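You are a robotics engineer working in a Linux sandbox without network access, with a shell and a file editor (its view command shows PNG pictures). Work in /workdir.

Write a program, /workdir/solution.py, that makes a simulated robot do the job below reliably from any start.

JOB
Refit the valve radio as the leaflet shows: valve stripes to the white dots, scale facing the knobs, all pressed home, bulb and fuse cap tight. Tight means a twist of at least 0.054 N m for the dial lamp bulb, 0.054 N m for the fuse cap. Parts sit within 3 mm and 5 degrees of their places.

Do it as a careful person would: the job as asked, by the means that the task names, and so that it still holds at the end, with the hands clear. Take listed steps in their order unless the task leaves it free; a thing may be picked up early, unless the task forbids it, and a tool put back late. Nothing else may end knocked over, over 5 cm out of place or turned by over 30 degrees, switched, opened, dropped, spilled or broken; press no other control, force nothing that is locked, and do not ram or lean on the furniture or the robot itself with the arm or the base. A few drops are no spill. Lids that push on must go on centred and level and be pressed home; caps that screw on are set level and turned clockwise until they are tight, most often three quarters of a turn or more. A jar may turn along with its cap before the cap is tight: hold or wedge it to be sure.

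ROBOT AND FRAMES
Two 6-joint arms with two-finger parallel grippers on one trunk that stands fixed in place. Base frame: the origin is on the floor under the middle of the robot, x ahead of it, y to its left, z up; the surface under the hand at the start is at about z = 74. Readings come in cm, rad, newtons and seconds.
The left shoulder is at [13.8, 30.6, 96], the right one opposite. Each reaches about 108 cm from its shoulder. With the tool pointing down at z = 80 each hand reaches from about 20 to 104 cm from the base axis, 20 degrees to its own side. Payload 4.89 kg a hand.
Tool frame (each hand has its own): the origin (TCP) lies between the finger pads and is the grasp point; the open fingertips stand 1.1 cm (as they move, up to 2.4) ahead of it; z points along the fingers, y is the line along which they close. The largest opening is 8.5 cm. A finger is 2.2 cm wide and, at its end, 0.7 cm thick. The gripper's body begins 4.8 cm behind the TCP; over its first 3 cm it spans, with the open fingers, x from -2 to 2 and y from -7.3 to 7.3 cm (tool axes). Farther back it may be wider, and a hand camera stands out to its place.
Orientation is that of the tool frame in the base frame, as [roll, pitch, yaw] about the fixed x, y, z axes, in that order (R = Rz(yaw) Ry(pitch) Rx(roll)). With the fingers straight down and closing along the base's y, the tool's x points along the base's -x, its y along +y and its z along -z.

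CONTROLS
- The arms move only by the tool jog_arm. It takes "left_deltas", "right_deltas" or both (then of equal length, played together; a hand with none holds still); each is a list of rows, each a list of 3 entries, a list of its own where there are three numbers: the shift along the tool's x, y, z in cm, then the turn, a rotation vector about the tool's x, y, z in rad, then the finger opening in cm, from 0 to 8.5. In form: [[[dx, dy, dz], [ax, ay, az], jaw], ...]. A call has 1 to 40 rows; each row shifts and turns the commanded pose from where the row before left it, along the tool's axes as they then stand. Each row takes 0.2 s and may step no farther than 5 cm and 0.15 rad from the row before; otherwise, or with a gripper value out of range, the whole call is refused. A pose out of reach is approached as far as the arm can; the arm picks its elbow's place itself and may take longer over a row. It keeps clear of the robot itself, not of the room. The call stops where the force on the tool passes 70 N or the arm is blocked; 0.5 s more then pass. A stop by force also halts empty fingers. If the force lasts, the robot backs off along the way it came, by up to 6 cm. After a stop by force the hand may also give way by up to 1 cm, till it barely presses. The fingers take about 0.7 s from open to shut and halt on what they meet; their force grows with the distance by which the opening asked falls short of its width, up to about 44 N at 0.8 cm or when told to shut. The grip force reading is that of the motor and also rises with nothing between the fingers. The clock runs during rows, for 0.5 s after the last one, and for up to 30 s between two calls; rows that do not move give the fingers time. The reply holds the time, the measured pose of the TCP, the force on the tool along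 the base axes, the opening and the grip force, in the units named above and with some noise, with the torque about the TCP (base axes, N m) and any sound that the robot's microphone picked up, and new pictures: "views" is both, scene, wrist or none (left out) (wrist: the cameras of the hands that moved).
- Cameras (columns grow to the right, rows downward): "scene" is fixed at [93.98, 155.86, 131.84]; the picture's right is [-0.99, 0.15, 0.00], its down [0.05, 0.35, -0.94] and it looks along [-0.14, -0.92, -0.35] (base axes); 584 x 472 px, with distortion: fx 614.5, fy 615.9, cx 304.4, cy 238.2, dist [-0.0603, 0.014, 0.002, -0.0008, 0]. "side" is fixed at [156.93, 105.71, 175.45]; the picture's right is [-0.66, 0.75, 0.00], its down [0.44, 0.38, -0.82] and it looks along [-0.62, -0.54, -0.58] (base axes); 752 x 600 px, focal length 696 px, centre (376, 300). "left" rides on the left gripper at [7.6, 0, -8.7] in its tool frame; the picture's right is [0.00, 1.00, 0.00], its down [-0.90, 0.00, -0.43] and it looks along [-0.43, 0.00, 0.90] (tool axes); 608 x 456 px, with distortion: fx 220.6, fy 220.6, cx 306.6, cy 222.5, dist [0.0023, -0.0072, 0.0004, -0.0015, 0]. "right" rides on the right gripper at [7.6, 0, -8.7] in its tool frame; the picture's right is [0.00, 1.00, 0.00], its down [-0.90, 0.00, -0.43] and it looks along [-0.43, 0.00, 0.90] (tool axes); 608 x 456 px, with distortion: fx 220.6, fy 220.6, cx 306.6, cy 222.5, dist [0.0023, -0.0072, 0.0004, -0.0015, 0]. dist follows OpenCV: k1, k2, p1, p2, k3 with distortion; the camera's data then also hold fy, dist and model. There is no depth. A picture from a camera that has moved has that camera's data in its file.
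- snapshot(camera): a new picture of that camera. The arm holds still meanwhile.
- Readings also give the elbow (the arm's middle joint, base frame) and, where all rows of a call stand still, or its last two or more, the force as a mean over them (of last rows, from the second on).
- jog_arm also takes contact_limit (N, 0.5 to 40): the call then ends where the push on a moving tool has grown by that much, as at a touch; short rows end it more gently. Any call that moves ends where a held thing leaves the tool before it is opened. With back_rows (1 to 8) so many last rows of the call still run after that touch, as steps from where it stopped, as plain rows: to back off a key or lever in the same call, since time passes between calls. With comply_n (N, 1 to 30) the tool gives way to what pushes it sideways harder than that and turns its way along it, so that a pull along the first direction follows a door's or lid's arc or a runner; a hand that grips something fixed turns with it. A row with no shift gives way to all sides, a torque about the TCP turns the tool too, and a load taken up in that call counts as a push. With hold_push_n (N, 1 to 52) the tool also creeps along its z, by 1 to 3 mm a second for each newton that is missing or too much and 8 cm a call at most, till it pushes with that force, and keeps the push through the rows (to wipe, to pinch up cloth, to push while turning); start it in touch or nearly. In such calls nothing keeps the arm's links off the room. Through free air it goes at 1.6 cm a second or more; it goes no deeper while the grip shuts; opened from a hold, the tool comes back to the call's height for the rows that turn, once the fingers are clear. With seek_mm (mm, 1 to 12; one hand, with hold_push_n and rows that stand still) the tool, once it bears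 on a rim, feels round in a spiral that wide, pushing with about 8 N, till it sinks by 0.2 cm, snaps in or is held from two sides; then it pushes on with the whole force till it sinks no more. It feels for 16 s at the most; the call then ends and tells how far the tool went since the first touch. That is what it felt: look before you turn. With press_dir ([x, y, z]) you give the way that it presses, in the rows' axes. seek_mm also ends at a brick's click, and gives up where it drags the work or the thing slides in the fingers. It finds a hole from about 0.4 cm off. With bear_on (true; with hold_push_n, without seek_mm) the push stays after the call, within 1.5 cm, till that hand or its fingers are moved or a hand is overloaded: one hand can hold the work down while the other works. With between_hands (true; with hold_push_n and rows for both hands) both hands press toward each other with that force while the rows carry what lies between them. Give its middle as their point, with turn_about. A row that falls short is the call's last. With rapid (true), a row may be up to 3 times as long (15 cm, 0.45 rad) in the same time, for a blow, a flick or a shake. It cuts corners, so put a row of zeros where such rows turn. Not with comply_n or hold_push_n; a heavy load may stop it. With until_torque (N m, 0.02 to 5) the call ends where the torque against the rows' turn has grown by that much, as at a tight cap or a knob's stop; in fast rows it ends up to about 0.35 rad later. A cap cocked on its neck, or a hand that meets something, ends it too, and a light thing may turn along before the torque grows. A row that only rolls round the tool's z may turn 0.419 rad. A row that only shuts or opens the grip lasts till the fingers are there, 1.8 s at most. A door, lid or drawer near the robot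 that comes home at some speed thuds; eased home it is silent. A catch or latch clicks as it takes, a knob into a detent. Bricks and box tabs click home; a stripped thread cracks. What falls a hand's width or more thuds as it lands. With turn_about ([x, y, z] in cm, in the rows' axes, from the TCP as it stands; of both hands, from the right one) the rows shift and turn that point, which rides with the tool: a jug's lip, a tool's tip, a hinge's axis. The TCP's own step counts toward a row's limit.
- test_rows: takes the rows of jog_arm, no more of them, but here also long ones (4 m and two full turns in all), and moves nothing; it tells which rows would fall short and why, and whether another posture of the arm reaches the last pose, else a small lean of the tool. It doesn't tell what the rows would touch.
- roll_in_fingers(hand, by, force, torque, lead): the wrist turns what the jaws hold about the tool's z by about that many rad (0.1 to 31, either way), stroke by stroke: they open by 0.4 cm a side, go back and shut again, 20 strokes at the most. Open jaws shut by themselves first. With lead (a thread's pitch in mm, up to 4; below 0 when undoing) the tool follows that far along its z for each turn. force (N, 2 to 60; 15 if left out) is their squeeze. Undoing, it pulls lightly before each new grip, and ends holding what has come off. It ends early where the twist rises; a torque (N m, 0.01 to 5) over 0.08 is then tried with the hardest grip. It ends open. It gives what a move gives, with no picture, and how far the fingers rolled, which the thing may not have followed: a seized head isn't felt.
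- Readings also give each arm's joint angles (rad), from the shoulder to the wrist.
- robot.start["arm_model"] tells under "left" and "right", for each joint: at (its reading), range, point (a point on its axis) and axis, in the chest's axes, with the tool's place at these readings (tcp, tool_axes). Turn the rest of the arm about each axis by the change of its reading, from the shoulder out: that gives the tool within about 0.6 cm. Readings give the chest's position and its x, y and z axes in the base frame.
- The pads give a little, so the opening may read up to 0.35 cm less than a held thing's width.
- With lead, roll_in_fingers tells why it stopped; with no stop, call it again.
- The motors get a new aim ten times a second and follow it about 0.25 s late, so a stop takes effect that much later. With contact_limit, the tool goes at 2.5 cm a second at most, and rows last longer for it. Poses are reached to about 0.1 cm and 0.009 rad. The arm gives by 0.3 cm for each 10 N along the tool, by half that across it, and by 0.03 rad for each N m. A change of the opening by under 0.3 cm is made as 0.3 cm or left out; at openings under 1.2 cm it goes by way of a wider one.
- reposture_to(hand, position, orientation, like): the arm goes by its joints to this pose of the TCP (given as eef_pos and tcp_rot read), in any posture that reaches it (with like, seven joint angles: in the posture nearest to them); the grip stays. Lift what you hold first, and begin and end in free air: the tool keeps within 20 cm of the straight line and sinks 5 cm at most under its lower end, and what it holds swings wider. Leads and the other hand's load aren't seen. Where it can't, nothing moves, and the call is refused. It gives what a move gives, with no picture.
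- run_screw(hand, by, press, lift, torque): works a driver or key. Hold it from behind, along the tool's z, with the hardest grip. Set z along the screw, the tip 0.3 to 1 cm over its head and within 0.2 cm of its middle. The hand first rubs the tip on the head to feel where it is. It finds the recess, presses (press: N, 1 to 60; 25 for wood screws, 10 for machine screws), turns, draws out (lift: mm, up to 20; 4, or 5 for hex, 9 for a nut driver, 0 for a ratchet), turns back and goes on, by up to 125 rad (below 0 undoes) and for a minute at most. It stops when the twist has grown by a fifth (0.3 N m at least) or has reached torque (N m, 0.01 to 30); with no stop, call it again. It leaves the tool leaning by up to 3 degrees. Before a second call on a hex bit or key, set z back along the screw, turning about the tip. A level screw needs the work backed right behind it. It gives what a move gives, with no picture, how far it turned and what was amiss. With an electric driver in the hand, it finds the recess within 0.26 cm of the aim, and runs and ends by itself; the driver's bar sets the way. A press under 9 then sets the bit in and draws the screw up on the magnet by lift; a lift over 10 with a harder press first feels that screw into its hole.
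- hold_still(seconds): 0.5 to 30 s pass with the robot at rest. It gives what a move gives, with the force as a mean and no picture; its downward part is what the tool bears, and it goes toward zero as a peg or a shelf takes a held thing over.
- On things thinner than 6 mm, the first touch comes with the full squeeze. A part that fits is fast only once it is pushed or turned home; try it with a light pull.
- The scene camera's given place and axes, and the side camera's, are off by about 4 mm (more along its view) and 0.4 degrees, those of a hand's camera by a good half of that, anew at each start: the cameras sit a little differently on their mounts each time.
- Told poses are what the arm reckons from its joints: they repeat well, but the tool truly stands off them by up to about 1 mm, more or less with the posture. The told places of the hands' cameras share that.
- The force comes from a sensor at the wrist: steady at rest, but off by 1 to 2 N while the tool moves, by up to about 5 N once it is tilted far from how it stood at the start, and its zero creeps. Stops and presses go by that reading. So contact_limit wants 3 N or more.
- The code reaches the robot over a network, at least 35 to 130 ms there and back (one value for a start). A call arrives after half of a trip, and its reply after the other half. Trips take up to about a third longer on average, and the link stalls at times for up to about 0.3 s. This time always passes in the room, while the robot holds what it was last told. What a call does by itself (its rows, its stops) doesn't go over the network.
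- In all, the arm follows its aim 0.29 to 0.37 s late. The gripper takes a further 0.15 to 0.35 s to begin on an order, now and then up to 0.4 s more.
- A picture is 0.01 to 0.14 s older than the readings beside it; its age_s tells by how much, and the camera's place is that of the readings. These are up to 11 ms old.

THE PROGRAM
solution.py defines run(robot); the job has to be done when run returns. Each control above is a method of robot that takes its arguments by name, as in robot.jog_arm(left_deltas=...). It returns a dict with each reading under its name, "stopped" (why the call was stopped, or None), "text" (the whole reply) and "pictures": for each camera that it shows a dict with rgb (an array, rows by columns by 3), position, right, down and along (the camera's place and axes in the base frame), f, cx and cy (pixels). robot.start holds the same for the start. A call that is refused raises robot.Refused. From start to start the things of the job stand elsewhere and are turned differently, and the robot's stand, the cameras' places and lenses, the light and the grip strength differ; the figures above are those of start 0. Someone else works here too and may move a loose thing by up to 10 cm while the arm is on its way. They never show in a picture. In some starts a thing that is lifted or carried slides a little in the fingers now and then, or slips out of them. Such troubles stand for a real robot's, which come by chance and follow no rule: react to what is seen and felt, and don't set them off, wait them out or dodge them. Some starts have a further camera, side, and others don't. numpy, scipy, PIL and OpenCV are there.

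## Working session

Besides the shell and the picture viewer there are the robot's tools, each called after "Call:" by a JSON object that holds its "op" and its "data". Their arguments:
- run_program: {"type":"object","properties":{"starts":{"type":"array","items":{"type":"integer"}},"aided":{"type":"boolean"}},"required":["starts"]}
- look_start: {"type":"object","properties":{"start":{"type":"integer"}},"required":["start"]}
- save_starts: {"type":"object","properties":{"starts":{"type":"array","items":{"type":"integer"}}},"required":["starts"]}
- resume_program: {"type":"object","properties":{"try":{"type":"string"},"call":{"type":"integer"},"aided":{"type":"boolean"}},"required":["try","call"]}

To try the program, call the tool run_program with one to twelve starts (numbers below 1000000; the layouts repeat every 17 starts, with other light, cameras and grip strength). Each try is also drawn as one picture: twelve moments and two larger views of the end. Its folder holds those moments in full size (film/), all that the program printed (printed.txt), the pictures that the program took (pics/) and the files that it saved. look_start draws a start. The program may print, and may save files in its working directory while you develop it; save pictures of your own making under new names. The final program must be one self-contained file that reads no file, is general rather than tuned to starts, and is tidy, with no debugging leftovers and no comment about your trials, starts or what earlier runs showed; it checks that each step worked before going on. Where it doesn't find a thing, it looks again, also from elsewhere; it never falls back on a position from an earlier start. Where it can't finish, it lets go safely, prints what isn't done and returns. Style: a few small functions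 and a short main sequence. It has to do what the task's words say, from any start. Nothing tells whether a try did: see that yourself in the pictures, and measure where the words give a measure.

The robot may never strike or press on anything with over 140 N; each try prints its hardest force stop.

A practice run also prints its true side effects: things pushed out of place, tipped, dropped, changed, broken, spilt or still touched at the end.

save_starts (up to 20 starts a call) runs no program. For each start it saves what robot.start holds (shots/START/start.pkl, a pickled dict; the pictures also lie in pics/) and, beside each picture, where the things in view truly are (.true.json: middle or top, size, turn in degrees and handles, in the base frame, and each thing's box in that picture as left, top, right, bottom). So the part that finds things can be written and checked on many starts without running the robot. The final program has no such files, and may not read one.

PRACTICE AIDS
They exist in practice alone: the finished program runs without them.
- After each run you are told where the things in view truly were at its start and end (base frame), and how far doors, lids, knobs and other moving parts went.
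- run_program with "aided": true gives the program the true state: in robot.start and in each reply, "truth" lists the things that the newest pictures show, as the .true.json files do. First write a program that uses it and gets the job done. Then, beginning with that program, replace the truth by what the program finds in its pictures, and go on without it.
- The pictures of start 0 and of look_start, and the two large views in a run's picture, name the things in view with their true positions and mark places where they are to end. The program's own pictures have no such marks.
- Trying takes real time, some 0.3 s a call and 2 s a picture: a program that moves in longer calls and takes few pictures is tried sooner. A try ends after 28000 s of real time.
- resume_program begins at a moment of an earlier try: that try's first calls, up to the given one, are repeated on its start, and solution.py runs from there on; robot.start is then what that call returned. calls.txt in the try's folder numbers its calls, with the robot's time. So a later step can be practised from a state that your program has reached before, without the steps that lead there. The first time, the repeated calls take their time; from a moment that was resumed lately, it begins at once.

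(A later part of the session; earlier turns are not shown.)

```bash
cd /workdir && cat src/60_bench.py src/65_looking.py
```

```text
# ---------------------------------------------------------------- what is known about the bench

def leaflet_parts():
    """The parts in the leaflet's order."""
    plugged = lambda name, place, free=1.65: Part(name, place, -1.25, 1.25, free, 10)
    return ([plugged("aerial", (-15.0, 9.5), 5.6), Part("scale", (3.0, 10.0), 0.0, 4.3, 4.8, 2.2)]
            + [plugged("coil can", PLATES[1]), plugged("coil can", PLATES[2]), plugged("capacitor", PLATES[0])]
            + [Part("bulb", LAMP_HOLDER, 2.0, 0.8, 0.8, 2.5, False)]
            + [plugged(name, (VALVE_X[name], VALVE_Y)) for name in ("detector", "output", "rectifier", "mixer", "amplifier")]
            + [Part("screening can", (VALVE_X[name], VALVE_Y), 0.05, 1.0, 6.6, 8) for name in ("mixer", "amplifier")]
            + [Part("fuse", FUSE_HOLDER, 0.2, 1.8, 2.3, 2.5, False), plugged("plug", (-7.5, -8.0))]
            + [Part("fuse cap", FUSE_HOLDER, 1.9, 1.5, 2.0, 2.5, False)] + [Part("knob", shaft, 0.4, 1.35, 1.7, 10) for shaft in SHAFTS])


FIXTURES = {"deck": (DECK_LOOK, DECK_MARKS, DECK_Z, 35.0, 22.5), "rack": (RACK_LOOK, RACK_MARKS, RACK_Z, 18.0, 30.0),
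            "tray": (TRAY_LOOK, TRAY_MARKS, TRAY_Z, 18.0, 30.0), "spare": (SPARE_LOOK, SPARE_MARKS, TRAY_Z, 15.0, 28.0),
            "leaflet": (LEAFLET_LOOK, LEAFLET_MARKS, TABLE_Z, 42.0, 0.1)}


class Bench:
    """The poses of the fixtures (the spare tray belongs to another job), of the parts and of what the hand carries."""

    def __init__(self, hand):
        self.hand, self.parts, self.frames = hand, leaflet_parts(), {}
        self.bystanders, self.mirages, self.surveys, self.rim, self.scores = [], [], 0, None, {}
        self.load, self.grasp = None, None

    def solids(self, *without):
        found = self.bystanders + [body(part.kind, part.T) for part in self.parts if part.T is not None and part not in without]
        for name, T in self.frames.items():
            if name == "leaflet":
                found.append(block(T @ LEAFLET_SHEET, (-21.5, 21.5), (0, 30.5), (-3, 0.5)))
            else:
                found += deck_solids(T) if name == "deck" else [slab(T, *FIXTURES[name][3:])]
        return found

    def is_holding(self):
        left = "left the tool" in (self.hand.stopped or "")
        return self.load is not None and not left and self.hand.opening > max(self.grasp.width - 0.35, self.grasp.width / 2)

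    def covers(self, name, points, margin=0.0):
        local = abs(apply(inverse(self.frames[name]), points))
        return (local[..., 0] < FIXTURES[name][3] / 2 + margin) & (local[..., 1] < FIXTURES[name][4] / 2 + margin)

    def floor(self, points):
        """The level on which a part would rest at each point; not a number where none can be."""
        levels = np.where(np.any([self.covers(name, points, 24) for name in ("deck", "rack", "tray")], 0), TABLE_Z, np.nan)
        for name in set(self.frames) - {"leaflet"}:
            levels[self.covers(name, points)] = np.nan if name == "spare" else FIXTURES[name][2]
        if "leaflet" in self.frames:
            local = apply(inverse(self.frames["leaflet"]), points)
            levels[(abs(local[..., 0]) < 21) & (local[..., 1] > 0) & (local[..., 1] < 30)] = np.nan
        return levels

    def on_table(self, point):
        """Whether the point lies among the things that the table was seen to bear."""
        return cv2.pointPolygonTest(self.rim, tuple(map(float, point[:2])), True) > -0.3

    def free_spots(self, part):
        """A few points, on the table and on the rack, with room to lay a part down."""
        grid = apply(self.frames["deck"], area(0, 0, 80, 80, 1.5))
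        grid = grid[[cv2.pointPolygonTest(self.rim, tuple(point), True) > 2 for point in grid[:, :2].tolist()]] * (1, 1, 0) + TABLE_Z * Z
        room = distances(self.solids(part), grid + 8 * Z, 20).clip(0, 8) / 4 + self.elbow_room(part, grid)
        room -= 0.3 * (np.linalg.norm((grid - shoulder(self.hand.side))[:, :2], axis=1) - 80).clip(0)
        spots = []
        for point in grid[np.argsort(-room)][:np.sum(room > 5)]:
            if len(spots) < 4 and all(np.linalg.norm(point - spot) > 7 for spot in spots):
                spots.append(point)
        return spots + [apply(self.frames["rack"], RACK_FLAT)]

    def elbow_room(self, part, points):
        return distances([(shift(z=50) @ T, half, rounding) for T, half, rounding in self.solids(part)], points + 51.5 * Z, 8)

    def stands(self, part):
        """The poses in which the trays hold such a part."""
        rack, tray = self.frames["rack"], self.frames["tray"]
        places = {"knob": KNOB_PLACES, "screening can": CAN_PLACES, "fuse cap": [CAP_PLACE]}.get(part.name, [])
        holes = [AERIAL_HOLE] if part.name == "aerial" else RACK_HOLES + [PLUG_HOLE] * (part.name == "plug") if part.kind.pins else []
        sunk = {"fuse": [shift(*FUSE_PLACE, -1.4)], "bulb": [shift(*BULB_HOLE, -0.9)],
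                "scale": [flat(*SCALE_PLACE, 0, -np.pi / 2)]}.get(part.name, [])
        return [rack @ shift(*hole, -PIN) for hole in holes] + [tray @ T for T in sunk + [shift(*place, 0) for place in places]]

    def seats(self, part):
        return [self.frames["deck"] @ flat(*part.place, part.home, roll) for roll in compass(part.kind.symmetry or 24)]

    def has_room(self, part, T, squeeze=0.8):
        """Whether the part could be at T without lying in the other things, its support aside."""
        radius = min(part.kind.half)
        axis = apply(T, np.outer(np.linspace(min(PIN + radius, part.kind.height / 2), part.kind.height - radius, 5), Z))
        return distances(self.solids(part), axis + Z * (1.5 * is_upright(T) + max(0, 0.2 - squeeze))).min() > radius - squeeze

    def balance(self, views):
        """Takes the white balance from the table round the fixtures, where it is a little shaded."""
        points = np.concatenate([apply(self.frames[name], border(0, 0, *np.add(FIXTURES[name][3:], margin)))
                                 for name in ("deck", "rack", "tray") for margin in (6, 9)]) * (1, 1, 0) + TABLE_Z * Z
        self.hand.grey = 1.1 * bench_grey(views, points[self.floor(points) == TABLE_Z])

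    def find_fixtures(self, chart, names):
        """Tells whether all of them are known afterwards."""
        points = plane_points(np.eye(4), chart.xs, chart.ys)
        for name in names:
            look, marks, z = FIXTURES[name][:3]
            allowed = ~np.any([self.covers(other, points, 5) for other in set(self.frames) - {name}] + [points[..., 2] > 0], 0)
            if name == "spare":
                allowed &= self.covers("rack", points, 20)
            score, x, y, yaw = chart.match(look, compass(90), allowed=allowed)[0]
            T, share = fit_flat(chart.views, marks, flat(x, y, z, yaw))
            self.scores[name] = score, share
            if score > (0.35 if name in ("leaflet", "spare") else 0.55):
                self.frames[name] = T
        return set(names) <= set(self.frames)

    def find_bystanders(self, chart):
        """Whatever stands on the spare tray."""
        if "spare" in self.frames:
            points = plane_points(np.eye(4), chart.xs, chart.ys)
            taken = (chart.odds(TRAY_Z + 1, "wood") < 0.4) & self.covers("spare", points, -2.0)
            for contour in cv2.findContours(taken.astype(np.uint8), cv2.RETR_EXTERNAL, cv2.CHAIN_APPROX_NONE)[0]:
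                middle, size, angle = cv2.minAreaRect(points[contour[:, 0, 1], contour[:, 0, 0], :2].astype(np.float32))
                x, y = np.array(size) / 2 + 0.3
                if len(contour) > 8:
                    self.bystanders.append(block(flat(*middle, TRAY_Z, np.radians(angle)), (-x, x), (-y, y), (0, 6), 0.7 * min(x, y)))

    def track(self, view):
        """Brings the near fixtures' poses in line with a new picture."""
        solids = self.solids()
        if self.load:
            solids.append(body(self.load.kind, view.tool @ inverse(self.grasp.hold)))
        for name in set(self.frames) - {"leaflet"}:
            if self.covers(name, view.tool[:3, 3], 7):
                T, share = fit_flat([view], FIXTURES[name][1], self.frames[name], (5, 3, 2, 2), solids, (0.1, 0.1, 0.004))
                if share > 0.5:
                    for part in self.parts:
                        if part.fitted and name == "deck":
                            part.T = T @ inverse(self.frames[name]) @ part.T
                    self.frames[name] = T

    def find_parts(self, parts, chart, least):
        """Looks for the parts where they are expected, and for the rest all over the chart. The surest finds count first."""
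        near = lambda T: T is not None and chart.xs[0] < T[0, 3] < chart.xs[-1] and chart.ys[0] < T[1, 3] < chart.ys[-1]
        before = {part: part.T for part in parts}
        for part in parts:
            part.T = None
        for guessing, limit in ((False, 0.45), (True, least)):
            found = []
            for part in {part.name: part for part in parts if part.T is None}.values():
                poses = [T for T in self.stands(part) + [before[twin] for twin in parts if twin.name == part.name] if near(T)]
                if guessing:
                    poses += guesses(chart, part.kind, self.floor, lambda T: self.has_room(part, T, 1.2))
                found += self.ratings(part, chart.views, poses)
            for rating, name, T in sorted(found, key=lambda item: -item[0] * 0.7 ** self.doubts(*item[1:])):
                part = next((part for part in parts if part.name == name and part.T is None), None)
                if part and rating > limit and self.has_room(part, T):
                    part.T, part.rating = T, rating
        for part, T in before.items():
            part.roll_known &= T is not None and part.T is not None and is_upright(T) and gap(T, part.T)[0] < 0.5
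            if part.roll_known and not part.kind.square:
                part.T = part.T @ turn(Z * yaw_of(inverse(part.T) @ T))

    def ratings(self, part, views, poses):
        """(rating, name, refined pose) for each pose. Poses that parts seldom take count less."""
        found, solids = [], self.solids(part)
        for T, rating in (best_fit(views, part.kind, T, solids) for T in poses if self.has_room(part, T, 1.2)):
            if not any(gap(T, stand)[0] < 0.7 for stand in self.stands(part)):
                rating *= 0.95 if not is_upright(T) and self.floor(middle_of(part.kind, T)) == TABLE_Z else 0.8
            found.append((rating, part.name, T))
        return found

    def doubts(self, name, T):
        """How often a close look did not bear out such a part there."""
        return sum(name == other and gap(T, place)[0] < 3 for other, place in self.mirages)


# ---------------------------------------------------------------- getting about and looking

def swing(side, A, B, step=4.5):
    """Poses from A (left out) to B with all joints turning evenly."""
    start, end = backward(side, np.array([A, B]))[0]
    along = lambda count: list(forward(side, np.linspace(start, end, count + 1))[0])
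    rough = along(12)
    distance, angle = np.max([gap(P, Q) for P, Q in zip(rough, rough[1:])], 0)
    return along(int(12.5 * max(distance / step, angle * 32 / step)) + 1)[1:-1] + [B]


def raised(side, T, height):
    """T lifted to at least this height, and drawn toward the shoulder as far as the arm's reach demands."""
    inward = unit((shoulder(side) - T[:3, 3]) * (1, 1, 0))
    poses = np.array([shift(*max(0, height - T[2, 3]) * (Z + slope * inward)) @ T for slope in (0, 0.15, 0.3, 0.5, 0.8, 1.2, 2.0)])
    return poses[backward(side, poses)[1].argmax()]


def travel(bench, goal):
    """Moves the hand to the goal by the lowest way that keeps it and its load clear."""
    hand, solids = bench.hand, bench.solids()
    balls = gripper_balls(hand.opening if bench.load else max(hand.jaw, hand.opening))
    if bench.load:
        balls = np.r_[balls, part_balls(bench.load.kind, inverse(bench.grasp.hold))]
    near = bench.load or gap(hand.tool, goal)[0] < 3
    for height in (0, 86, 90, 94, 98, 103, 110, 118) if near else (TALL + 2, 91, 94, 98, 103, 110, 118):
        A, B = raised(hand.side, hand.tool, height), raised(hand.side, goal, height)
        legs = lambda step: [between(hand.tool, A, step), swing(hand.side, A, B, step), between(B, goal, step)]
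        path = np.array([hand.tool] + sum(legs(1.5), []))
        room = np.minimum(clearance(solids, path, balls), 2 * arm_clearance(solids, hand.side, path) + 1)
        run = 0.2 * np.r_[0, np.cumsum(np.linalg.norm(np.diff(path[:, :2, 3], axis=0), axis=1))]
        if (room >= np.minimum(1.2, np.minimum(room[0] + run, room[-1] + run[-1] - run) - 0.15)).all():
            if not hand.play([T for leg in legs(4.5) for T in leg + leg[-1:] * (len(leg) > 1)]):
                raise Trouble(f"the arm was stopped on its way ({hand.stopped})")
            return
    raise Trouble("there is no clear way for the arm")


def look_at(bench, point, offset):
    """Takes a picture of the point from about point + offset."""
    hand, eye = bench.hand, point + offset
    outward = unit((eye - shoulder(hand.side)) * (1, 1, 0))
    choices = list(itertools.product((0, 2, 4, 7, 11, 16, 22), (0, 2, 5, 9), np.radians((0, 20, 35, 50)), compass(12)))
    tools = np.array([shift(*eye - back * outward + up * Z) @ turn(np.cross(outward, Z) * tilt) @ turn(Z * yaw) @ turn(X * np.pi)
                      for back, up, tilt, yaw in choices]) @ shift(*-CAMERA[:3, 3])
    x, y, z = (inverse(tools @ CAMERA) @ np.r_[point, 1])[:, :3].T
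    joints = backward(hand.side, np.r_[tools, [hand.tool]])[0]
    costs = (np.array([back + 0.7 * up for back, up, _, _ in choices]) + 5 * np.hypot(x / z, y / z + 0.25)
             + 1.2 * abs(joints[:-1] - joints[-1]).max(1))
    usable = (abs(x) < 0.6 * z) & (y > -0.6 * z) & (y < 0.05 * z) & (arm_clearance(bench.solids(), hand.side, tools) > 0.5)
    usable[usable] = clearance(bench.solids() + [slab(shift(z=TALL - 1.5), 400, 400)], tools[usable], gripper_balls(8.5)) > 1.5
    if not usable.any():
        raise Trouble("the camera can't get there")
    hand.jaw = 8.5
    travel(bench, tools[np.flatnonzero(usable)[costs[usable].argmin()]])
    return hand.look()


def look_down(hand, x, y, facing=X):
    """Takes a picture from so high up that nothing on the bench is in the way."""
    goal = aimed((x, y, 116), -Z, -facing)
    hand.line(shift(z=max(0, 116 - hand.tool[2, 3])) @ hand.tool)
    hand.play(swing(hand.side, hand.tool, goal) + [goal])
    return hand.look()


def overview(hands):
    """Finds the fixtures, and gives the bench with the arm that is nearer to the rack. The other arm is put aside."""
    bench, views = Bench(hands[0]), []
    for spots in (((48, 32), (78, 36)), ((60, 60), (70, 15))):
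        views += [look_down(hand, x, y * hand.side) for hand in sorted(hands, key=lambda hand: abs(hand.tool[1, 3])) for x, y in spots]
        for hand in hands:
            hand.grey = 0.93 * bench_grey([view for view in views if view.hand is hand], area(70, 30 * hand.side, 50, 60, 1.0) + TABLE_Z * Z)
        if bench.find_fixtures(Chart(views, (70, 0), 85, 0.5), ("deck", "rack", "tray")):
            break
    else:
        raise Trouble("the radio and its trays are not all in sight")
    bench.hand, idle = sorted(hands, key=lambda hand: np.linalg.norm(bench.frames["rack"][:3, 3] - shoulder(hand.side)))
    idle.play(swing(idle.side, idle.tool, aimed((28, 48 * idle.side, 115), -Z, -X)))
    views, middle = [view for view in views if view.hand is bench.hand], bench.frames["deck"][:3, 3]
    for angles in ((0.9, -0.9), (1.8, -1.8)):
        views += [look_down(bench.hand, *middle[:2], heading(angle)) for angle in angles]
        bench.balance(views)
        if bench.find_fixtures(Chart(views, middle, 60, 0.5), ("leaflet",)):
            return bench
    raise Trouble("the leaflet is not in sight")


def calibrate(bench):
    """Finds how the camera sits on the hand, from three differently turned looks at the deck."""
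    hand, deck, views = bench.hand, bench.frames["deck"], []
    inward = unit((shoulder(hand.side) - deck[:3, 3]) * (1, 1, 0))
    for yaw in (-1.7, 0, 1.7):
        tools = np.array([aimed(deck[:3, 3] + inward * back + Z * (13 + back), -Z, apply(turn(Z * yaw), inward)) for back in range(0, 20, 2)])
        room = np.minimum(clearance(bench.solids(), tools, gripper_balls(8.5)) - 1.5, arm_clearance(bench.solids(), hand.side, tools))
        travel(bench, tools[np.argmax(room > 0.9)])
        views.append(hand.look())
    mount = lambda n: shift(*n[3:6]) @ turn(n[6:9])
    place = lambda n, view: view.told @ inverse(mount(n)) @ inverse(view.told) @ nudged(deck, n)
    n, share = fit_edges(views, DECK_MARKS, place, (1, 1, 0.3, 0.3, 0.3, 0.3, 0.005, 0.005, 0.005), (14, 10, 7, 4, 2.5, 2, 2))
    if share < 0.7:
        raise Trouble("the deck does not show clearly enough to measure the camera by it")
    hand.mount, bench.frames["deck"] = mount(n), nudged(deck, n)


def survey(bench):
    """Looks all round the fixtures, each time from other places, and finds the loose parts."""
    spots = ([("tray", *spot) for spot in ((13, -8), (13, 14), (-12, 18), (-4, -4), (-22, -16))]
             + [("rack", x, y * way) for x, way in ((26, 1), (9, -1), (-9, 1)) for y in (-15, 0, 15)])
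    offset = (30, 24, 35)[bench.surveys % 3] * Z + min(bench.surveys, 1) * 5 * heading(2.4 * bench.surveys)
    views = [look_at(bench, apply(bench.frames[name], (x, y + 2, 0)), offset) for name, x, y in spots]
    bench.balance(views)
    chart = Chart(views, bench.frames["deck"][:3, 3], 60, 1 / 3)
    if not bench.surveys:
        bench.find_fixtures(chart, ("rack", "tray", "spare"))
        bench.find_bystanders(chart)
    bench.surveys += 1
    loose = {part: part.T for part in bench.parts if not part.fitted and part is not bench.load}
    bench.find_parts(list(loose), chart, 0.25)
    for part, T in loose.items():
        if part.T is None and T is not None and bench.has_room(part, T):
            part.T = T
    feet = [apply(T, patch(0, 0, *FIXTURES[name][3:])) for name, T in bench.frames.items()]
    bench.rim = cv2.convexHull(np.float32(np.vstack(feet + [part.middle for part in bench.parts if part.T is not None])[:, :2]))


def find_stripe(bench, part, views):
    """Looks at a standing valve from the sides till its stripe shows."""
    side = -part.T[:3, 1] if part.roll_known else unit((shoulder(bench.hand.side) - part.middle) * (1, 1, 0))
    for angle in (0, 1.9, -1.9, np.pi):
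        views.append(look_at(bench, part.middle, Z * 15 + 12 * apply(turn(Z * angle), side)))
        part.T = refit(views, part.kind, part.T, bench.solids(part))[0]
        roll = stripe_roll(views[2:], part.T, bench.solids(part))
        part.T, part.roll_known = part.T @ turn(Z * (roll or 0)), roll is not None
        if part.roll_known:
            return


def inspect(bench, part):
    """Finds the part's pose, and those of its neighbours, from close by; gives the pictures."""
    for _ in range(4):
        if part.T is None:
            survey(bench)
            continue
        expected, middle = part.T, part.middle
        across = np.cross(Z, unit((middle - shoulder(bench.hand.side)) * (1, 1, 0)))
        views = [look_at(bench, middle, 20 * Z + side * across) for side in (-5.5, 5.5)]
        bench.track(views[1])
        bench.find_parts([part], Chart(views, middle, 16, 0.25), max(0.3, 0.42 - 0.04 * bench.doubts(part.name, expected)))
        if part.T is not None and np.linalg.norm(part.middle - middle) < 2.5:
            break
        bench.mirages.append((part.name, expected))
    else:
        raise Trouble("it does not show clearly")
    for other in bench.parts:
        if other.T is not None and other is not part and not other.fitted and np.linalg.norm(other.middle - part.middle) < 11:
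            T, rating = best_fit(views, other.kind, other.T, bench.solids(other))
            other.T = T if rating > 0.45 and not is_upright(T) else other.T
    if part.kind.square or not part.kind.symmetry:
        part.roll_known = True
    elif is_upright(part.T) and part.kind.symmetry == 1:
        find_stripe(bench, part, views)
    elif not is_upright(part.T):
        roll = pin_roll(views, part.kind, part.T) if part.kind.symmetry == 2 else None
        part.T, part.roll_known = part.T @ turn(Z * (roll or 0)), roll is not None
    return views
```

```bash
cd /workdir && cat src/35_models.py src/50_solids.py
```

```text
# ---------------------------------------------------------------- shapes

def lathe(profile, x=0.0, y=0.0, sides=32):
    """The corners of a round convex piece, from its (z, radius) profile."""
    return np.array([(x + r * np.cos(a), y + r * np.sin(a), z) for z, r in profile for a in compass(sides)])


def faces(x, y, z, bevel=0.0):
    """A block as six pieces, so that its inner edges count too."""
    spans = [(low + bevel, high - bevel) for low, high in (x, y, z)]
    return [corners(*spans[:axis], (end,), *spans[axis + 1:]) for axis in range(3) for end in (x, y, z)[axis]]


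def patch(x, y, width, depth):
    return corners((x - width / 2, x + width / 2), (y - depth / 2, y + depth / 2), (0,))


def disc(x, y, radius):
    return lathe([(0, radius)], x, y)


def area(x, y, width, depth, step=0.25):
    """Points that fill a rectangle."""
    spread = lambda middle, size: middle + np.linspace(-size / 2, size / 2, int(size / step) + 2)
    return corners(spread(x, width), spread(y, depth), (0,))


def border(x, y, width, depth):
    points = area(x, y, width, depth)
    return points[np.maximum(abs(points[:, 0] - x) / width, abs(points[:, 1] - y) / depth) > 0.499]


def spots(places, radius):
    return np.concatenate([lathe([(0, radius), (0, radius / 2)], x, y, 12) for x, y in places])


def rings(places, radius):
    return np.concatenate([disc(x, y, radius) for x, y in places])


# ---------------------------------------------------------------- the parts

PIN = 1.3


@dataclass(eq=False)
class Kind:
    """A part's shape. Its frame has the origin at the foot and z up its axis; a valve's stripe faces -y."""
    pieces: list
    half: tuple  # half widths along x and y
    bands: tuple  # the sides: (materials, from z, to z)
    top: tuple  # the end: (materials, radius of a ring that has them)
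    grip: tuple  # the stretch of the axis that the pads may hold
    symmetry: int = 0  # how many rolls are alike; 0 for any
    pins: tuple = ()
    square: bool = False
    widths: tuple = None  # where the pads hold it, along x and y

    def __post_init__(self):
        self.height = max(piece[:, 2].max() for piece in self.pieces)
        self.widths = self.widths or tuple(2 * half for half in self.half)


def pinned(body, pins, **rest):
    return Kind(body + [lathe([(0, 0.07), (0.15, 0.12), (PIN, 0.12)], x, y, 8) for x, y in pins], pins=pins, **rest)


def valve(base, glass, radius, height):
    body = [lathe([(PIN, 1.42), (3.3, 1.42)]),
            lathe([(3.3, radius - 0.1), (3.55, radius), (height - 1.15, radius), (height - 0.4, 0.73 * radius), (height, 0.27)])]
    return pinned(body, ((0, 0.95), (0, -0.65), (0.8, 0), (-0.8, 0)), half=(radius, radius), symmetry=1,
                  bands=((base, PIN, 3.3), (glass, 3.3, height - 0.5)), top=((glass, 0.6),), grip=(3.6, height - 1.15))


BLACK, METAL = "black dusk", "table grey silver paper brass"
KINDS = {
    "mixer": valve(BLACK, "red", 1.32, 7.28),
    "detector": valve(BLACK, "gold", 1.32, 7.28),
    "amplifier": valve(BLACK, "grey", 1.32, 7.28),
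    "output": valve("brown", BLACK, 1.47, 8.45),
    "rectifier": valve("brown", METAL, 1.49, 9.08),
    "capacitor": pinned([lathe([(PIN, 1.53), (6.95, 1.53), (7.05, 1.43)])], ((0.6, 0), (-0.6, 0)), half=(1.53, 1.53),
                        bands=(("blue", PIN, 7.05),), top=((METAL, 0.7),), grip=(2.0, 6.9), symmetry=2),
    "coil can": pinned(faces((-1.48, 1.48), (-1.48, 1.48), (PIN, 6.75), 0.1), tuple(itertools.product((0.7, -0.7), repeat=2)),
                       half=(1.48, 1.48), bands=(("silver grey", PIN, 6.75),), top=(("silver grey", 1.0),), grip=(2.0, 6.7),
                       symmetry=4, square=True),
    "plug": pinned(faces((-1.37, 1.37), (-1.0, 1.0), (PIN, 3.4), 0.1), ((0.45, 0), (-0.45, 0)), half=(1.37, 1.0),
                   bands=(("green", PIN, 3.4),), top=(("green", 0.6),), grip=(1.5, 3.3), symmetry=2, square=True),
    "bulb": Kind([lathe([(0, 0.25), (0.1, 0.36), (0.95, 0.36)]), lathe([(0.95, 0.57), (2.4, 0.65), (2.87, 0.25)])],
                 half=(0.62, 0.62), bands=(("amber", 0.95, 2.7),), top=(("amber", 0.3),), grip=(1.2, 2.5)),
    "aerial": pinned([lathe([(PIN, 0.75), (4.24, 0.75)]), lathe([(4.24, 0.44), (9.6, 0.44)]), lathe([(9.6, 0.52), (10.0, 0.52)])],
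                     ((0, 0),), half=(0.75, 0.75), bands=((BLACK + " brown", PIN, 4.24),), top=(), grip=(4.6, 9.4),
                     widths=(1.0, 1.0)),
    "screening can": Kind([lathe([(0, 2.0), (6.34, 2.0), (6.68, 1.71)]), lathe([(6.69, 0.88)])], half=(2.0, 2.0),
                          bands=(), top=((METAL, 1.3), (BLACK, 0.5)), grip=(2.0, 6.3)),
    "knob": Kind([lathe([(0, 1.52), (1.56, 1.52), (1.78, 1.32)]), lathe([(1.79, 0.9)])], half=(1.52, 1.52),
                 bands=(), top=(("brass", 1.12), ("ochre wood", 0.5)), grip=(0.2, 1.56)),
    "fuse cap": Kind([lathe([(0, 1.11), (2.35, 1.11)]), lathe([(2.36, 1.04)])], half=(1.11, 1.11),
                     bands=((BLACK, 0, 2.35),), top=(("black table grey", 0.6),), grip=(0.5, 2.35)),
    "fuse": Kind([lathe([(0, 0.29), (3.2, 0.29)]), lathe([(3.21, 0.28)])], half=(0.29, 0.29),
                 bands=(), top=(), grip=(0.5, 3.2)),
    "scale": Kind(faces((-9.9, 9.9), (-0.2, 0.2), (0, 10.0)), half=(9.9, 0.2), bands=(), top=(), grip=(5.0, 10.0),
                  symmetry=1, square=True),
}

# The deck's frame: x along the valve row toward the mixer, y from the knobs to the scale, z = 0 on the deck.
VALVE_X = {"rectifier": -13.0, "output": -6.5, "detector": 0.0, "amplifier": 6.5, "mixer": 13.0}
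VALVE_Y = -1.3
PLATES = [(-4.8, 5.2), (2.5, 5.2), (9.0, 5.2)]
FUSE_HOLDER, LAMP_HOLDER, SHAFTS = (-14.0, -8.0), (15.0, 5.2), [(0.0, -8.2), (6.5, -8.2), (13.0, -8.2)]
DECK_MARKS = ([disc(x, VALVE_Y, 1.54) for x in (-13.0, -6.5, 0.0)] + [patch(x, y, 3.4, 3.4) for x, y in PLATES]
              + [patch(-7.5, -8.0, 3.2, 2.4), patch(-15.0, 9.5, 2.2, 2.2)]
              + [patch(x, -4.6, 4.4, 1.0) for x in VALVE_X.values()] + [disc(x, -3.55, 0.22) for x in VALVE_X.values()])
BROWN_PLACES = PLATES + [(x, VALVE_Y) for x in (-13.0, -6.5, 0.0)] + [(-7.5, -8.0)]
DECK_LOOK = [("brown", DECK_Z, spots(BROWN_PLACES, 1.1), 1.0), ("brown", DECK_Z, rings(BROWN_PLACES, 2.9), -1.0),
             ("red", DECK_Z, area(13, -4.6, 3.6, 0.4), 0.3), ("gold amber ochre", DECK_Z, area(0, -4.6, 3.6, 0.4), 0.3)]

# The rack is the wooden tray with the holes, the tray the one with the scale. Their frames lie in the middle of their tops.
RACK_HOLES = [(x, y) for x in (6.3, 0.0, -6.3) for y in (-3.5, 4.0, 11.5) if (x, y) != (-6.3, 11.5)]
RACK_FLAT = (-3.0, -8.5, 0.0)
AERIAL_HOLE, PLUG_HOLE, BULB_HOLE = (-6.3, 11.5), (2.0, -11.0), (-6.0, -5.0)
KNOB_PLACES = [(-6.0, 5.5), (-0.5, 5.5), (-3.5, 0.25)]
CAN_PLACES, FUSE_PLACE, CAP_PLACE, SCALE_PLACE = [(-6.0, 11.5), (0.0, 11.5)], (-1.0, -5.0), (-3.5, -11.0), (5.2, 0.0)
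RACK_MARKS = [disc(x, y, 1.08) for x, y in RACK_HOLES] + [disc(*PLUG_HOLE, 0.72), patch(0, 0, 18, 30) + [0, 0, -0.01]]
TRAY_MARKS = [disc(*BULB_HOLE, 0.5), patch(0, 0, 18, 30)]


def wood_look(z, width, depth):
    return [("wood", z, area(0, 0, width - 1, depth - 1, 0.5), 0.3), ("wood", z, border(0, 0, width - 1.5, depth - 1.5), 0.4),
            ("wood", z, border(0, 0, width + 1.5, depth + 1.5), -0.7)]


RACK_LOOK = wood_look(RACK_Z, 18, 30) + [("wood", RACK_Z, spots(RACK_HOLES, 0.7), -0.7), ("wood", RACK_Z, rings(RACK_HOLES, 2.4), 0.7)]
TRAY_LOOK = wood_look(TRAY_Z, 18, 30) + [("wood", 78.0, spots(KNOB_PLACES + [CAP_PLACE], 0.9), -0.7),
                                          ("wood", TRAY_Z, area(-3.5, -5, 8, 4), 0.7)]
SPARE_LOOK, SPARE_MARKS = wood_look(TRAY_Z, 15, 28), [patch(0, 0, 15, 28)]

LEAFLET_SHEET = turn(X * np.radians(57))
LEAFLET_MARKS = [apply(LEAFLET_SHEET, patch(0, 15, 42, 30))]
LEAFLET_LOOK = ([("paper", TABLE_Z, area(0, 1.5, 40, 1), 1.0), ("paper", TABLE_Z, area(0, -2, 40, 1), -1.0)]
                + [("paper", TABLE_Z + z, area(side * x, 0.65 * z, 0.5, 1), weight)
                   for z in (0, 8, 16) for side in (1, -1) for x, weight in ((20, 0.15), (23, -0.15))])


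# ---------------------------------------------------------------- what the hand must keep clear of

HOVER = 6.0


def block(T, x, y, z, rounding=0.0):
    """A box with these spans in the frame T, its upright edges rounded."""
    spans = np.array([x, y, z], float)
    return T @ shift(*spans.mean(1)), np.ptp(spans, axis=1) / 2, rounding


def post(T, x, y, radius, top):
    return block(T, (x - radius, x + radius), (y - radius, y + radius), (0, top), radius)


def slab(T, width, depth):
    """A flat thing that rests on the table and has its top's middle at T."""
    return block(T, (-width / 2, width / 2), (-depth / 2, depth / 2), (TABLE_Z - 2 - T[2, 3], 0))


def body(kind, T):
    x, y = np.maximum(kind.half, 1.42) if len(kind.bands) > 1 else kind.half
    return block(T, (-x, x), (-y, y), (0, kind.height), 0 if kind.square else x)


def deck_solids(deck):
    return ([slab(deck, 35, 22.5), block(deck, (-16.2, -10.1), (1.9, 8.5), (0, 5.1)), post(deck, *FUSE_HOLDER, 1.0, 2.0),
             post(deck, *LAMP_HOLDER, 0.7, 2.1)] + [post(deck, *shaft, 0.7, 1.4) for shaft in SHAFTS]
            + [post(deck, VALVE_X[name], VALVE_Y, 1.75, 1.0) for name in ("mixer", "amplifier")]
            + [block(deck, (x - 0.55, x + 0.55), (9.25, 10.75), (0, 4.4)) for x in (-6.8, 12.8)])


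def distances(solids, points, reach=8.0):
    """The signed distance from each point to the nearest solid; right only up to reach."""
    cloud = np.ascontiguousarray(points.reshape(-1, 3).T, np.float32)
    nearest = np.minimum(cloud[2] - TABLE_Z, reach)
    low, high = cloud.min(1, initial=1e3) - reach, cloud.max(1, initial=-1e3) + reach
    for T, half, rounding in solids:
        extent = abs(T[:3, :3]) @ half
        if (T[:3, 3] + extent > low).all() and (T[:3, 3] - extent < high).all():
            local = inverse(T).astype(np.float32)
            x, y, z = abs(local[:3, :3] @ cloud + local[:3, 3:]) - np.float32(half - (rounding, rounding, 0))[:, None]
            side = np.sqrt(x.clip(0) ** 2 + y.clip(0) ** 2) + np.maximum(x, y).clip(None, 0) - np.float32(rounding)
            nearest = np.minimum(nearest, np.sqrt(side.clip(0) ** 2 + z.clip(0) ** 2) + np.maximum(side, z).clip(None, 0))
    return nearest.reshape(points.shape[:-1])


def finger_balls(opening):
    """Rows of x, y, z and radius in the tool frame that cover the two fingers' ends."""
    y, tip = opening / 2, fingertip(opening)
    points = np.r_[corners((-1.1, 1.1), (y, y + 0.72), tip - np.array([0, 0.5, 1.1, 1.9, 2.8, 3.7])),
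                   corners((0,), (y, y + 0.72), (tip,)), corners((-0.8, 0.8), (y + 1.38,), tip - np.array([0.6, 1.2, 2.0, 3.0]))]
    return np.c_[np.r_[points, points * [1, -1, 1]], np.full(2 * len(points), 0.06)]


def hand_balls(opening):
    """The same for the rest of the gripper, with a margin."""
    y, tip = opening / 2, fingertip(opening)
    links = [(x, *place, 1.05) for x, start, end in ((1.05, (y + 0.75, tip - 4.5), (1.4, -8.4)), (0.5, (y + 2.55, tip - 5.1), (6.1, -7.4)))
             for place in np.linspace(start, end, 4)]
    half = np.array(links + [(0.5, 2.0, -7.6, 1.7), (0.5, 0, -7.6, 1.7), (0, 4.0, -9.5, 2.2)])
    return np.concatenate([half * (a, b, 1, 1) for a in (1, -1) for b in (1, -1)]
                          + [[(8.4, 0, -10.2, 2.8), (5, 0, -11.3, 2.3), (-3.6, 0, -10.2, 2.6), (0, 0, -11.8, 4.3), (0, 0, -15.5, 4.6),
                              (0, 0, -19.5, 5.2)]])


def gripper_balls(opening):
    return np.r_[finger_balls(opening), hand_balls(opening)]


def part_balls(kind, T):
    """Balls that cover a part at T."""
    radius = min(kind.half) * (1.4 if kind.square else 1.1) + 0.2
    along = lambda low, high: np.linspace(low, high, int((high - low) / 1.5) + 2)
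    across = along(-kind.half[0], kind.half[0]) if kind.half[0] > radius else (0,)
    centres = corners(across, (0,), along(min(radius, kind.height / 2), max(kind.height - radius, kind.height / 2)))
    return np.c_[apply(T, centres), np.full(len(centres), radius)]


def clearance(solids, tools, balls):
    """For a stack of tool poses, how far the balls stay from the solids."""
    centres = balls[:, :3] @ tools[:, :3, :3].transpose(0, 2, 1) + tools[:, None, :3, 3]
    return (distances(solids, centres) - balls[:, 3]).min(1)


def arm_clearance(solids, side, tools):
    """The same for wrist and forearm; below zero also where a pose is out of reach."""
    joints, reachable = backward(side, tools)
    elbow, end, first, second = forward(side, joints)[1]
    centres = np.stack([second, first, end] + [end + (elbow - end) * k for k in (0.25, 0.5)], 1)
    return np.where(reachable, distances(solids, centres).min(1) - 7.0, -1.0)


def way_out(tools):
    """The steepest way up along which the pads slide off what is between them."""
    return unit(Z - tools[..., :3, 1] * tools[..., 2, 1, None])


def backed_off(tools, distance):
    moved = tools.copy()
    moved[..., :3, 3] += way_out(tools) * distance
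    return moved


def approach_clearance(solids, side, tools, balls):
    """The least clearance on the way down to each pose."""
    least = np.minimum(arm_clearance(solids, side, tools), arm_clearance(solids, side, backed_off(tools, HOVER)))
    for distance in (0, 0.8, 2.0, 4.0, HOVER):
        open_ones = least > 0
        least[open_ones] = np.minimum(least[open_ones], clearance(solids, backed_off(tools[open_ones], distance), balls))
    return least
```

```bash
cd /workdir && cat dbg.py dbg_wraps.py mk.sh; cat ex8.py | head -80; cat h6.py
```

```text
# ---- development logging (not part of the final program)
import pickle,time,os,traceback,copy,io
np.set_printoptions(precision=2,suppress=True,linewidth=220)
def _off(r): return type(r).__name__=='Replay'
class _Rec:
    def __init__(s,robot,n=0):
        s.r,s.n,s.t,s.truth=robot,n,robot.start['time'],{}
        s.start,s.Refused=robot.start,robot.Refused
        s.f=open('log.pkl','wb') if not _off(robot) else None
        s.put('start',{},robot.start)
    def put(s,name,kw,d):
        s.t=d.get('time',s.t)
        if d.get('truth') and name in('snapshot','start'):
            s.truth.update({k:t for k,t in s.truth.items()});names=[t['name'] for t in d['truth']]
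            for i,t in enumerate(d['truth']): s.truth[t['name']+str(names[:i].count(t['name']))]=t
        s.last=d
        if s.f:
            e=dict(d);e['pictures']={k:dict(p,rgb=cv2.imencode('.png',np.ascontiguousarray(p['rgb']))[1].tobytes()) for k,p in (d.get('pictures') or {}).items()}
            pickle.dump((s.n,name,kw,e),s.f);s.f.flush()
    def __getattr__(s,name):
        def call(**kw):
            d=getattr(s.r,name)(**kw);s.n+=1;s.put(name,kw,d)
            x=[l for l in d.get('text','').split('\n') if l.startswith('heard')]
            if x: _log('   ',*x)
            return d
        return call
_R=None;_depth=[0];_LOG=None
def _log(*a):
    global _LOG
    line='%4d %4.0fs c%3.0f '%(_R.n,_R.t,time.process_time())+'  '*_depth[0]+' '.join(map(str,a))
    if _off(_R.r): print(line)
    else:
        _LOG=_LOG or open('log.txt','w');_LOG.write(line+'\n');_LOG.flush()
def _p(T):
    if T is None: return 'None'
    return '(%.2f %.2f %.2f %s)'%(*T[:3,3],('up yaw%.0f tilt%.1f'%(np.degrees(yaw_of(T)),np.degrees(np.arccos(min(1,T[2,2]))))) if T[2,2]>.9 else 'ax%.0f el%.0f'%(np.degrees(np.arctan2(T[1,2],T[0,2])),np.degrees(np.arcsin(T[2,2]))))
def _g(m):
    if m is None: return 'None'
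    return 'tilt%.0f z%.1f x%.1f w%.2f sl%.1f c%.1f goal%s'%(np.degrees(np.arccos(np.clip(-m.hold[2,2],-1,1))),m.hold[2,3],np.hypot(*m.hold[:2,3]),m.width,m.slack,m.cost,_p(m.goal))
def _wrap(name,before=None,after=None):
    f=globals().get(name) if '.' not in name else getattr(globals()[name.split('.')[0]],name.split('.')[1])
    if f is None: return
    def g(*a,**k):
        if before: _log(name,before(*a,**k))
        _depth[0]+=bool(before)
        try: r=f(*a,**k)
        except Trouble as e:
            if not getattr(e,'seen',0): _log('!!',name,e);e.seen=1
            raise
        finally: _depth[0]-=bool(before)
        if after: _log(name+' ->',after(r,*a,**k))
        return r
    if '.' in name: setattr(globals()[name.split('.')[0]],name.split('.')[1],g)
    else: globals()[name]=g
def _err(part):
    "nearest truth item of that name"
    if part.T is None: return ''
    key={'plug':'plug','fuse':'mains','bulb':'#','fuse cap':'#'}.get(part.name,part.name)
    c=[t for n,t in _R.truth.items() if key in n and 'centre' in t]
    if not c: return ''
    t=min(c,key=lambda t:np.linalg.norm(part.middle-t['centre']))
    return 'err%s tyaw%s ttilt%s'%(part.middle-t['centre'],t.get('yaw'),t.get('tilt'))
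def _dump(bench,tag):
    if _off(_R.r) and not os.environ.get('DUMP'): return
    r=bench.hand.robot;bench.hand.robot=None;rep=bench.hand.reply;bench.hand.reply=None
    d=dict(n=_R.n,hand=dict(bench.hand.__dict__),parts=[dict(p.__dict__) for p in bench.parts],rest={k:v for k,v in bench.__dict__.items() if k not in('hand','parts','load','grasp','gripped')})
    d['truth']=_R.truth
    if bench.load: d['load']=bench.parts.index(bench.load),dict(bench.grasp.__dict__)
    pickle.dump(d,open(f'{OPT.get("dir",".")}/state_{tag}.pkl','wb'));bench.hand.robot,bench.hand.reply=r,rep
def _restore(robot,f):
    d=pickle.load(open(f,'rb'));hand=Hand.__new__(Hand);hand.__dict__.update(d['hand']);hand.robot=robot
    if not _off(robot.r): hand.read(robot.start)
    bench=Bench(hand);bench.__dict__.update(d['rest'])
    for p,q in zip(bench.parts,d['parts']):
        for k in q:
            if k not in('place','home','depth','free','touch','pressed'): setattr(p,k,q[k])
    if 'load' in d: bench.load,bench.grasp=bench.parts[d['load'][0]],Grasp(**d['load'][1])
    robot.truth=d.get('truth',robot.truth);robot.n=d['n'];return bench
exec(open('/workdir/dbg_wraps.py').read())
_run=run
class _GiveUp(Exception): pass
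_troubles=[0];_recover=recover
def recover(*a,**k):
    _troubles[0]+=1
    try: _recover(*a,**k)
    finally:
        if _troubles[0]>=OPT.get('troubles',99): raise _GiveUp()
def run(robot):
    global _R
    _R=_Rec(robot)
    if not _off(robot): open('opt.txt','w').write(repr(OPT))
    try:
        if 'state' in OPT or 'only' in OPT or 'upto' in OPT:
            if 'state' in OPT: bench=_restore(_R,OPT['state'].replace('/workdir/','') if _off(robot) else OPT['state'])
            else:
                bench=overview([Hand(_R,'left'),Hand(_R,'right')]);calibrate(bench);survey(bench)
            only=OPT.get('only',range(OPT.get('upto',19)))
            if isinstance(only,dict): only=only.get(int((OPT.get('dir') or os.getcwd()).split('start')[-1].split('_')[0]),range(19))
            failed=[]
            for i,part in enumerate(bench.parts):
                if not part.fitted and i in only:
                    _troubles[0]=0
                    try: fit(bench,part)
                    except (Trouble,_GiveUp) as e: failed.append(part.name);_log('GAVE UP',part.name,e)
            print('failed',failed)
            bench.hand.line(shift(z=max(0.0, 100 - bench.hand.tool[2, 3])) @ bench.hand.tool)
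            _dump(bench,'end')
            if 'collect' in OPT: _collect(bench)
        else: _run(_R)
    except Exception: 
        print(traceback.format_exc()[-300:]);_log(traceback.format_exc())
    print('calls',_R.n,'time',_R.t,'cpu',round(time.process_time()))
def _collect(bench):
    names={'aerial':'aerial','coil can':'coil','capacitor':'capac','detector':'detector','output':'output','rectifier':'rectifier','mixer':'mixer','amplifier':'amplifier','plug':'plug','fuse':'mains'}
    pts=[(np.array(t['centre'],float),t['tilt']<30) for t in _R.start['truth'] if any(k in t['name'] for k in names.values())]
    pts+=[(p.middle,is_upright(p.T)) for p in (bench.parts[5],bench.parts[11],bench.parts[15],bench.parts[16]) if p.T is not None]
    for p in bench.parts:
        if p.T is not None and np.linalg.norm(p.middle-bench.frames['deck'][:3,3])>55: p.T=None
    for m,up in pts:
        side=unit((shoulder(bench.hand.side)-m)*(1,1,0))
        try: look_at(bench,m,Z*15+11*side if up else Z*18)
        except Trouble as e: _log('no look',m)
_wrap('overview',lambda h:'',lambda b,h:(b.hand.name,{k:_p(v) for k,v in b.frames.items()}))
_wrap('calibrate',None,lambda r,b:(b.hand.mount[:3,3],rotvec(b.hand.mount)*57.3,_p(b.frames['deck']),[(t['centre'],t['yaw']) for n,t in _R.truth.items() if 'chassis' in n]))
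_wrap('survey',lambda b,*a:'',lambda r,b,*a:({k:_p(v) for k,v in b.frames.items()},len(b.bystanders)))
_wrap('Bench.find_parts',None,lambda r,b,ps,*a:('\n'+' '*22).join(f'{p.name} {_p(p.T)} r{p.rating:.2f} {_err(p)}' for p in ps))
_wrap('inspect',lambda b,p:(_dump(b,'i%d'%_R.n),p.name)[1],lambda r,b,p:f'{_p(p.T)} roll_known {p.roll_known} {_err(p)}')
_nm=next_move
def next_move(b,*a,**k): _dump(b,'n%d'%_R.n);return _nm(b,*a,**k)
_wrap('next_move',None,lambda r,b,p,o,*a:f'{len(o)} options; {_g(r[0])} seat={r[1]}')
_wrap('pick',lambda b,p,g,v:_g(g),lambda r,b,*a:f'{r} open {b.hand.opening}')
def _ml(b): _dump(b,'m%d'%_R.n);_ml.h=b.grasp.hold.copy();_ml.d=b.frames['deck'].copy();return ''
_wrap('measure_load',_ml,lambda r,b:f'hold change {(_ml.h@inverse(b.grasp.hold))[:3,3]} {rotvec(_ml.h@inverse(b.grasp.hold))*57.3} deck {(inverse(_ml.d)@b.frames["deck"])[:3,3]} {_err(replace(b.load,T=b.hand.tool@inverse(b.grasp.hold)))}')
_wrap('set_in',lambda b,g,*a:(_p(g),np.round(a,2).tolist()))
_wrap('ease_down',None,lambda r,h,*a:f'height {r[0]:.2f} lever {r[1][:2]} at {h.tool[:3,3]}')
_wrap('drag_plan',None,lambda r,*a:r and r[1:])
_wrap('drag',lambda *a:'')
_wrap('screw_tight',lambda *a:'',lambda r,b,p:f'ok {p.screwed:.1f}')
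_wrap('recover',lambda *a:'')
def _fit(b,p): _dump(b,'%02d'%b.parts.index(p));return '#%d %s'%(b.parts.index(p),p.name)
_wrap('fit',_fit)
_wrap('Bench.find_fixtures',None,lambda r,b,*a:{k:np.round(v,2).tolist() for k,v in b.scores.items()})
_wrap('travel')
_wrap('press_home',lambda *a:'')
_wrap('stripe_roll',None,lambda r,v,T,*a:r if r is None else '%.0f -> %s'%(np.degrees(r),_p(T@turn(Z*r))))
_wrap('pin_roll',None,lambda r,v,k,T,*a:r if r is None else '%.0f -> %s'%(np.degrees(r),_p(T@turn(Z*r))))
#!/bin/bash
# ./mk.sh [options as python dict]  -> debug build;  ./mk.sh final -> clean build
if [ "$1" == "final" ]; then cat src/[0-8]*.py > solution.py; else
(cat src/[0-8]*.py; echo; echo; echo "OPT=dict($1)"; cat dbg.py $EXTRA) > solution.py; fi
python -c "import ast;ast.parse(open('solution.py').read())"
_set_in=set_in
def held_pose(view,kind,grasp):
    start = view.tool @ inverse(grasp.hold)
    pivot = aimed(apply(view.tool, Z * (fingertip(grasp.width) - 1)), start[:3, 2], view.tool[:3, 1])
    place = lambda n, view=None: pivot @ shift(*n[:3]) @ turn((n[3], n[4], 0)) @ inverse(pivot) @ start
    return place(fit_edges([view], kind.pieces, place, (0.01, 0.015, 0.015, 0.005, 0.005), (3, 2))[0])
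def _txt(h): return ' | '.join(l[:230] for l in h.reply['text'].split('\n') if not l.startswith(('left_','right_','chest','time')) and l.strip())
def set_in(bench,goal,depth,free,touch,push,slack):
    if touch!=10: return _set_in(bench,goal,depth,free,touch,push,slack)
    hand,hold=bench.hand,bench.grasp.hold
    home=(goal@hold)[2,3];H=lambda:hand.tool[2,3]-home
    down=lambda:(-hand.tool[2,:3]).tolist()
    def to(G,off):
        T=shift(z=1.6)@nudged(G,off)@hold;hand.line(T,1.5,rest=1);hand.settle(T);return T
    def out():
        hand.line(shift(z=1.65-H())@hand.tool,.3)
    def seek(mm=4): hand.play([hand.tool]*3,hold_push_n=11,seek_mm=mm,press_dir=down())
    def twist(amp=.2,f=9):
        hand.play([hand.tool]*7,hold_push_n=f,press_dir=down())
        for a in (amp,-2*amp,amp):
            if H()<.85: break
            c=shift(*(hand.tool@inverse(hold))[:3,3]);n=int(abs(a)/.035)+1
            hand.play([c@turn(Z*a*k/n)@inverse(c)@hand.tool for k in range(1,n+1)],hold_push_n=f,press_dir=down(),until_torque=.15)
            _log('      tw %.2f H %.2f'%(a,H()),hand.stopped and hand.stopped[:40],hand.force,hand.torque)
    def plain(): hand.play([hand.tool]*14,hold_push_n=13,press_dir=down())
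    def centre():
        hand.play([hand.tool]*8,hold_push_n=9,press_dir=down())
        hand.line(shift(z=.15)@hand.tool,rest=2)
        for _ in range(4): hand.line(give_way(hand,hand.force-f0,hand.torque-t0,(hand.tool@inverse(hold))[:3,3])@hand.tool,rest=1)
        P=hand.tool@inverse(hold);return nudged(goal,(*(P-goal)[:2,3],yaw_of(inverse(goal)@P)))
    to(goal,(0,0,0));hand.rest();f0,t0=hand.force,hand.torque
    for a in (0,.2,-.2,.4,-.4):
        to(goal,(0,0,a));seek();_log('first seek H %.2f'%H(),_txt(hand))
        if H()>.85: twist()
        if H()<.85: break
        out()
    else: raise _GiveUp()
    G=centre();_log('centre',_p(G),'goal',_p(goal));out()
    y=hand.tool[:3,1];x=np.cross(y,Z)
    for a,b,c in [(.12,0,0),(0,.2,0),(-.2,0,.1),(0,0,.2),(.1,-.1,-.15),(.3,0,0),(0,-.3,.1),(-.45,0,0),(0,0,-.35),(.7,0,0)]:
        res=[]
        for name,f in (('plain',plain),('twist',twist),('seek',lambda:seek(4 if abs(a)<.4 else 8))):
            if name!='seek' and abs(a)>.4: continue
            T=to(G,(*(a*x+b*y)[:2],c));t=_R.t;f();d=(hand.tool@inverse(hold))[:3,3]-G[:3,3]
            res.append('%s %.2f (%.2f %.2f) %.0fs'%(name,H(),d@x,d@y,_R.t-t))
            if name=='seek': _log('      ',_txt(hand),hand.force-f0)
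            if hand.snaps>snaps0[0]: _log('snapped');raise _GiveUp()
            if name=='seek' and H()<.85: G=centre()
            out()
        _log('RES',(a,b,c),*res)
    measure_load(bench)
    raise _GiveUp()
snaps0=[0]
from h5 import *
def hits(view,pieces,T):
    points,normals=outline(view,pieces,T,1.5)
    if not len(points): return 0.
    pixels=view.project(apply(T,points));edges,weights=nearest_edges(view,pixels,normals,2)
    return np.average(weights*np.exp(-(dot(edges-pixels,normals)/1.3)**2),weights=normals[:,1]**2+1e-3)
def cands(view,kind,start,width,downs):
    pivot=aimed(apply(view.tool,Z*(fingertip(width)-1)),start[:3,2],view.tool[:3,1])
    out=[]
    for j,s,d in [(-1,0,Z)]+[(j,s,d) for j,d in enumerate(downs) for s in (.3,.5,.7,.9,1.1,1.3,1.5)]:
        place=lambda n,view=None: shift(*s*d)@pivot@shift(*n[:3])@turn((n[3],n[4],0))@inverse(pivot)@start
        n,share=fit_edges([view],kind.pieces,place,(0.01,0.015,0.015,0.005,0.005),(3,2))
        out.append((j,s,hits(view,kind.pieces,place(n)),n,place(n),abs(d@unit(pivot[:3,3]-view.camera[:3,3]))))
    return out
def job(a):
    i,sl,j=a;c=C[i];v=mk(c);k=KINDS[c['name']];T0=c['tool']@inverse(c['hold0']);g0=c['tool'][:3,:3]@c['down']
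    downs=[-Z]+[g0]*int(g0[2]>-.9)
    start=shift(*-sl*downs[min(j,len(downs)-1)])@T0
    e,_=terr(c,T0);e=np.zeros(3) if e is None or np.linalg.norm(e)>3 else c['tool'][:3,:3]@e
    return i,sl,c['name'],middle_of(k,T0)-e,start,cands(v,k,start,c['width'],downs),c['tool'][:3,1],len(downs)
if __name__=='__main__':
    rs=np.random.RandomState(0);jobs=[(i,0,0) for i in cases]
    for i in cases:
        e,_=terr(C[i],C[i]['tool']@inverse(C[i]['hold0']))
        if e is None or not .25<np.linalg.norm(e)<3: jobs.append((i,rs.uniform(.3,1.4),rs.randint(2)))
    with mp.Pool(2) as p: R=p.map(job,jobs)
    pickle.dump(R,open('v/h6.pkl','wb'))
```

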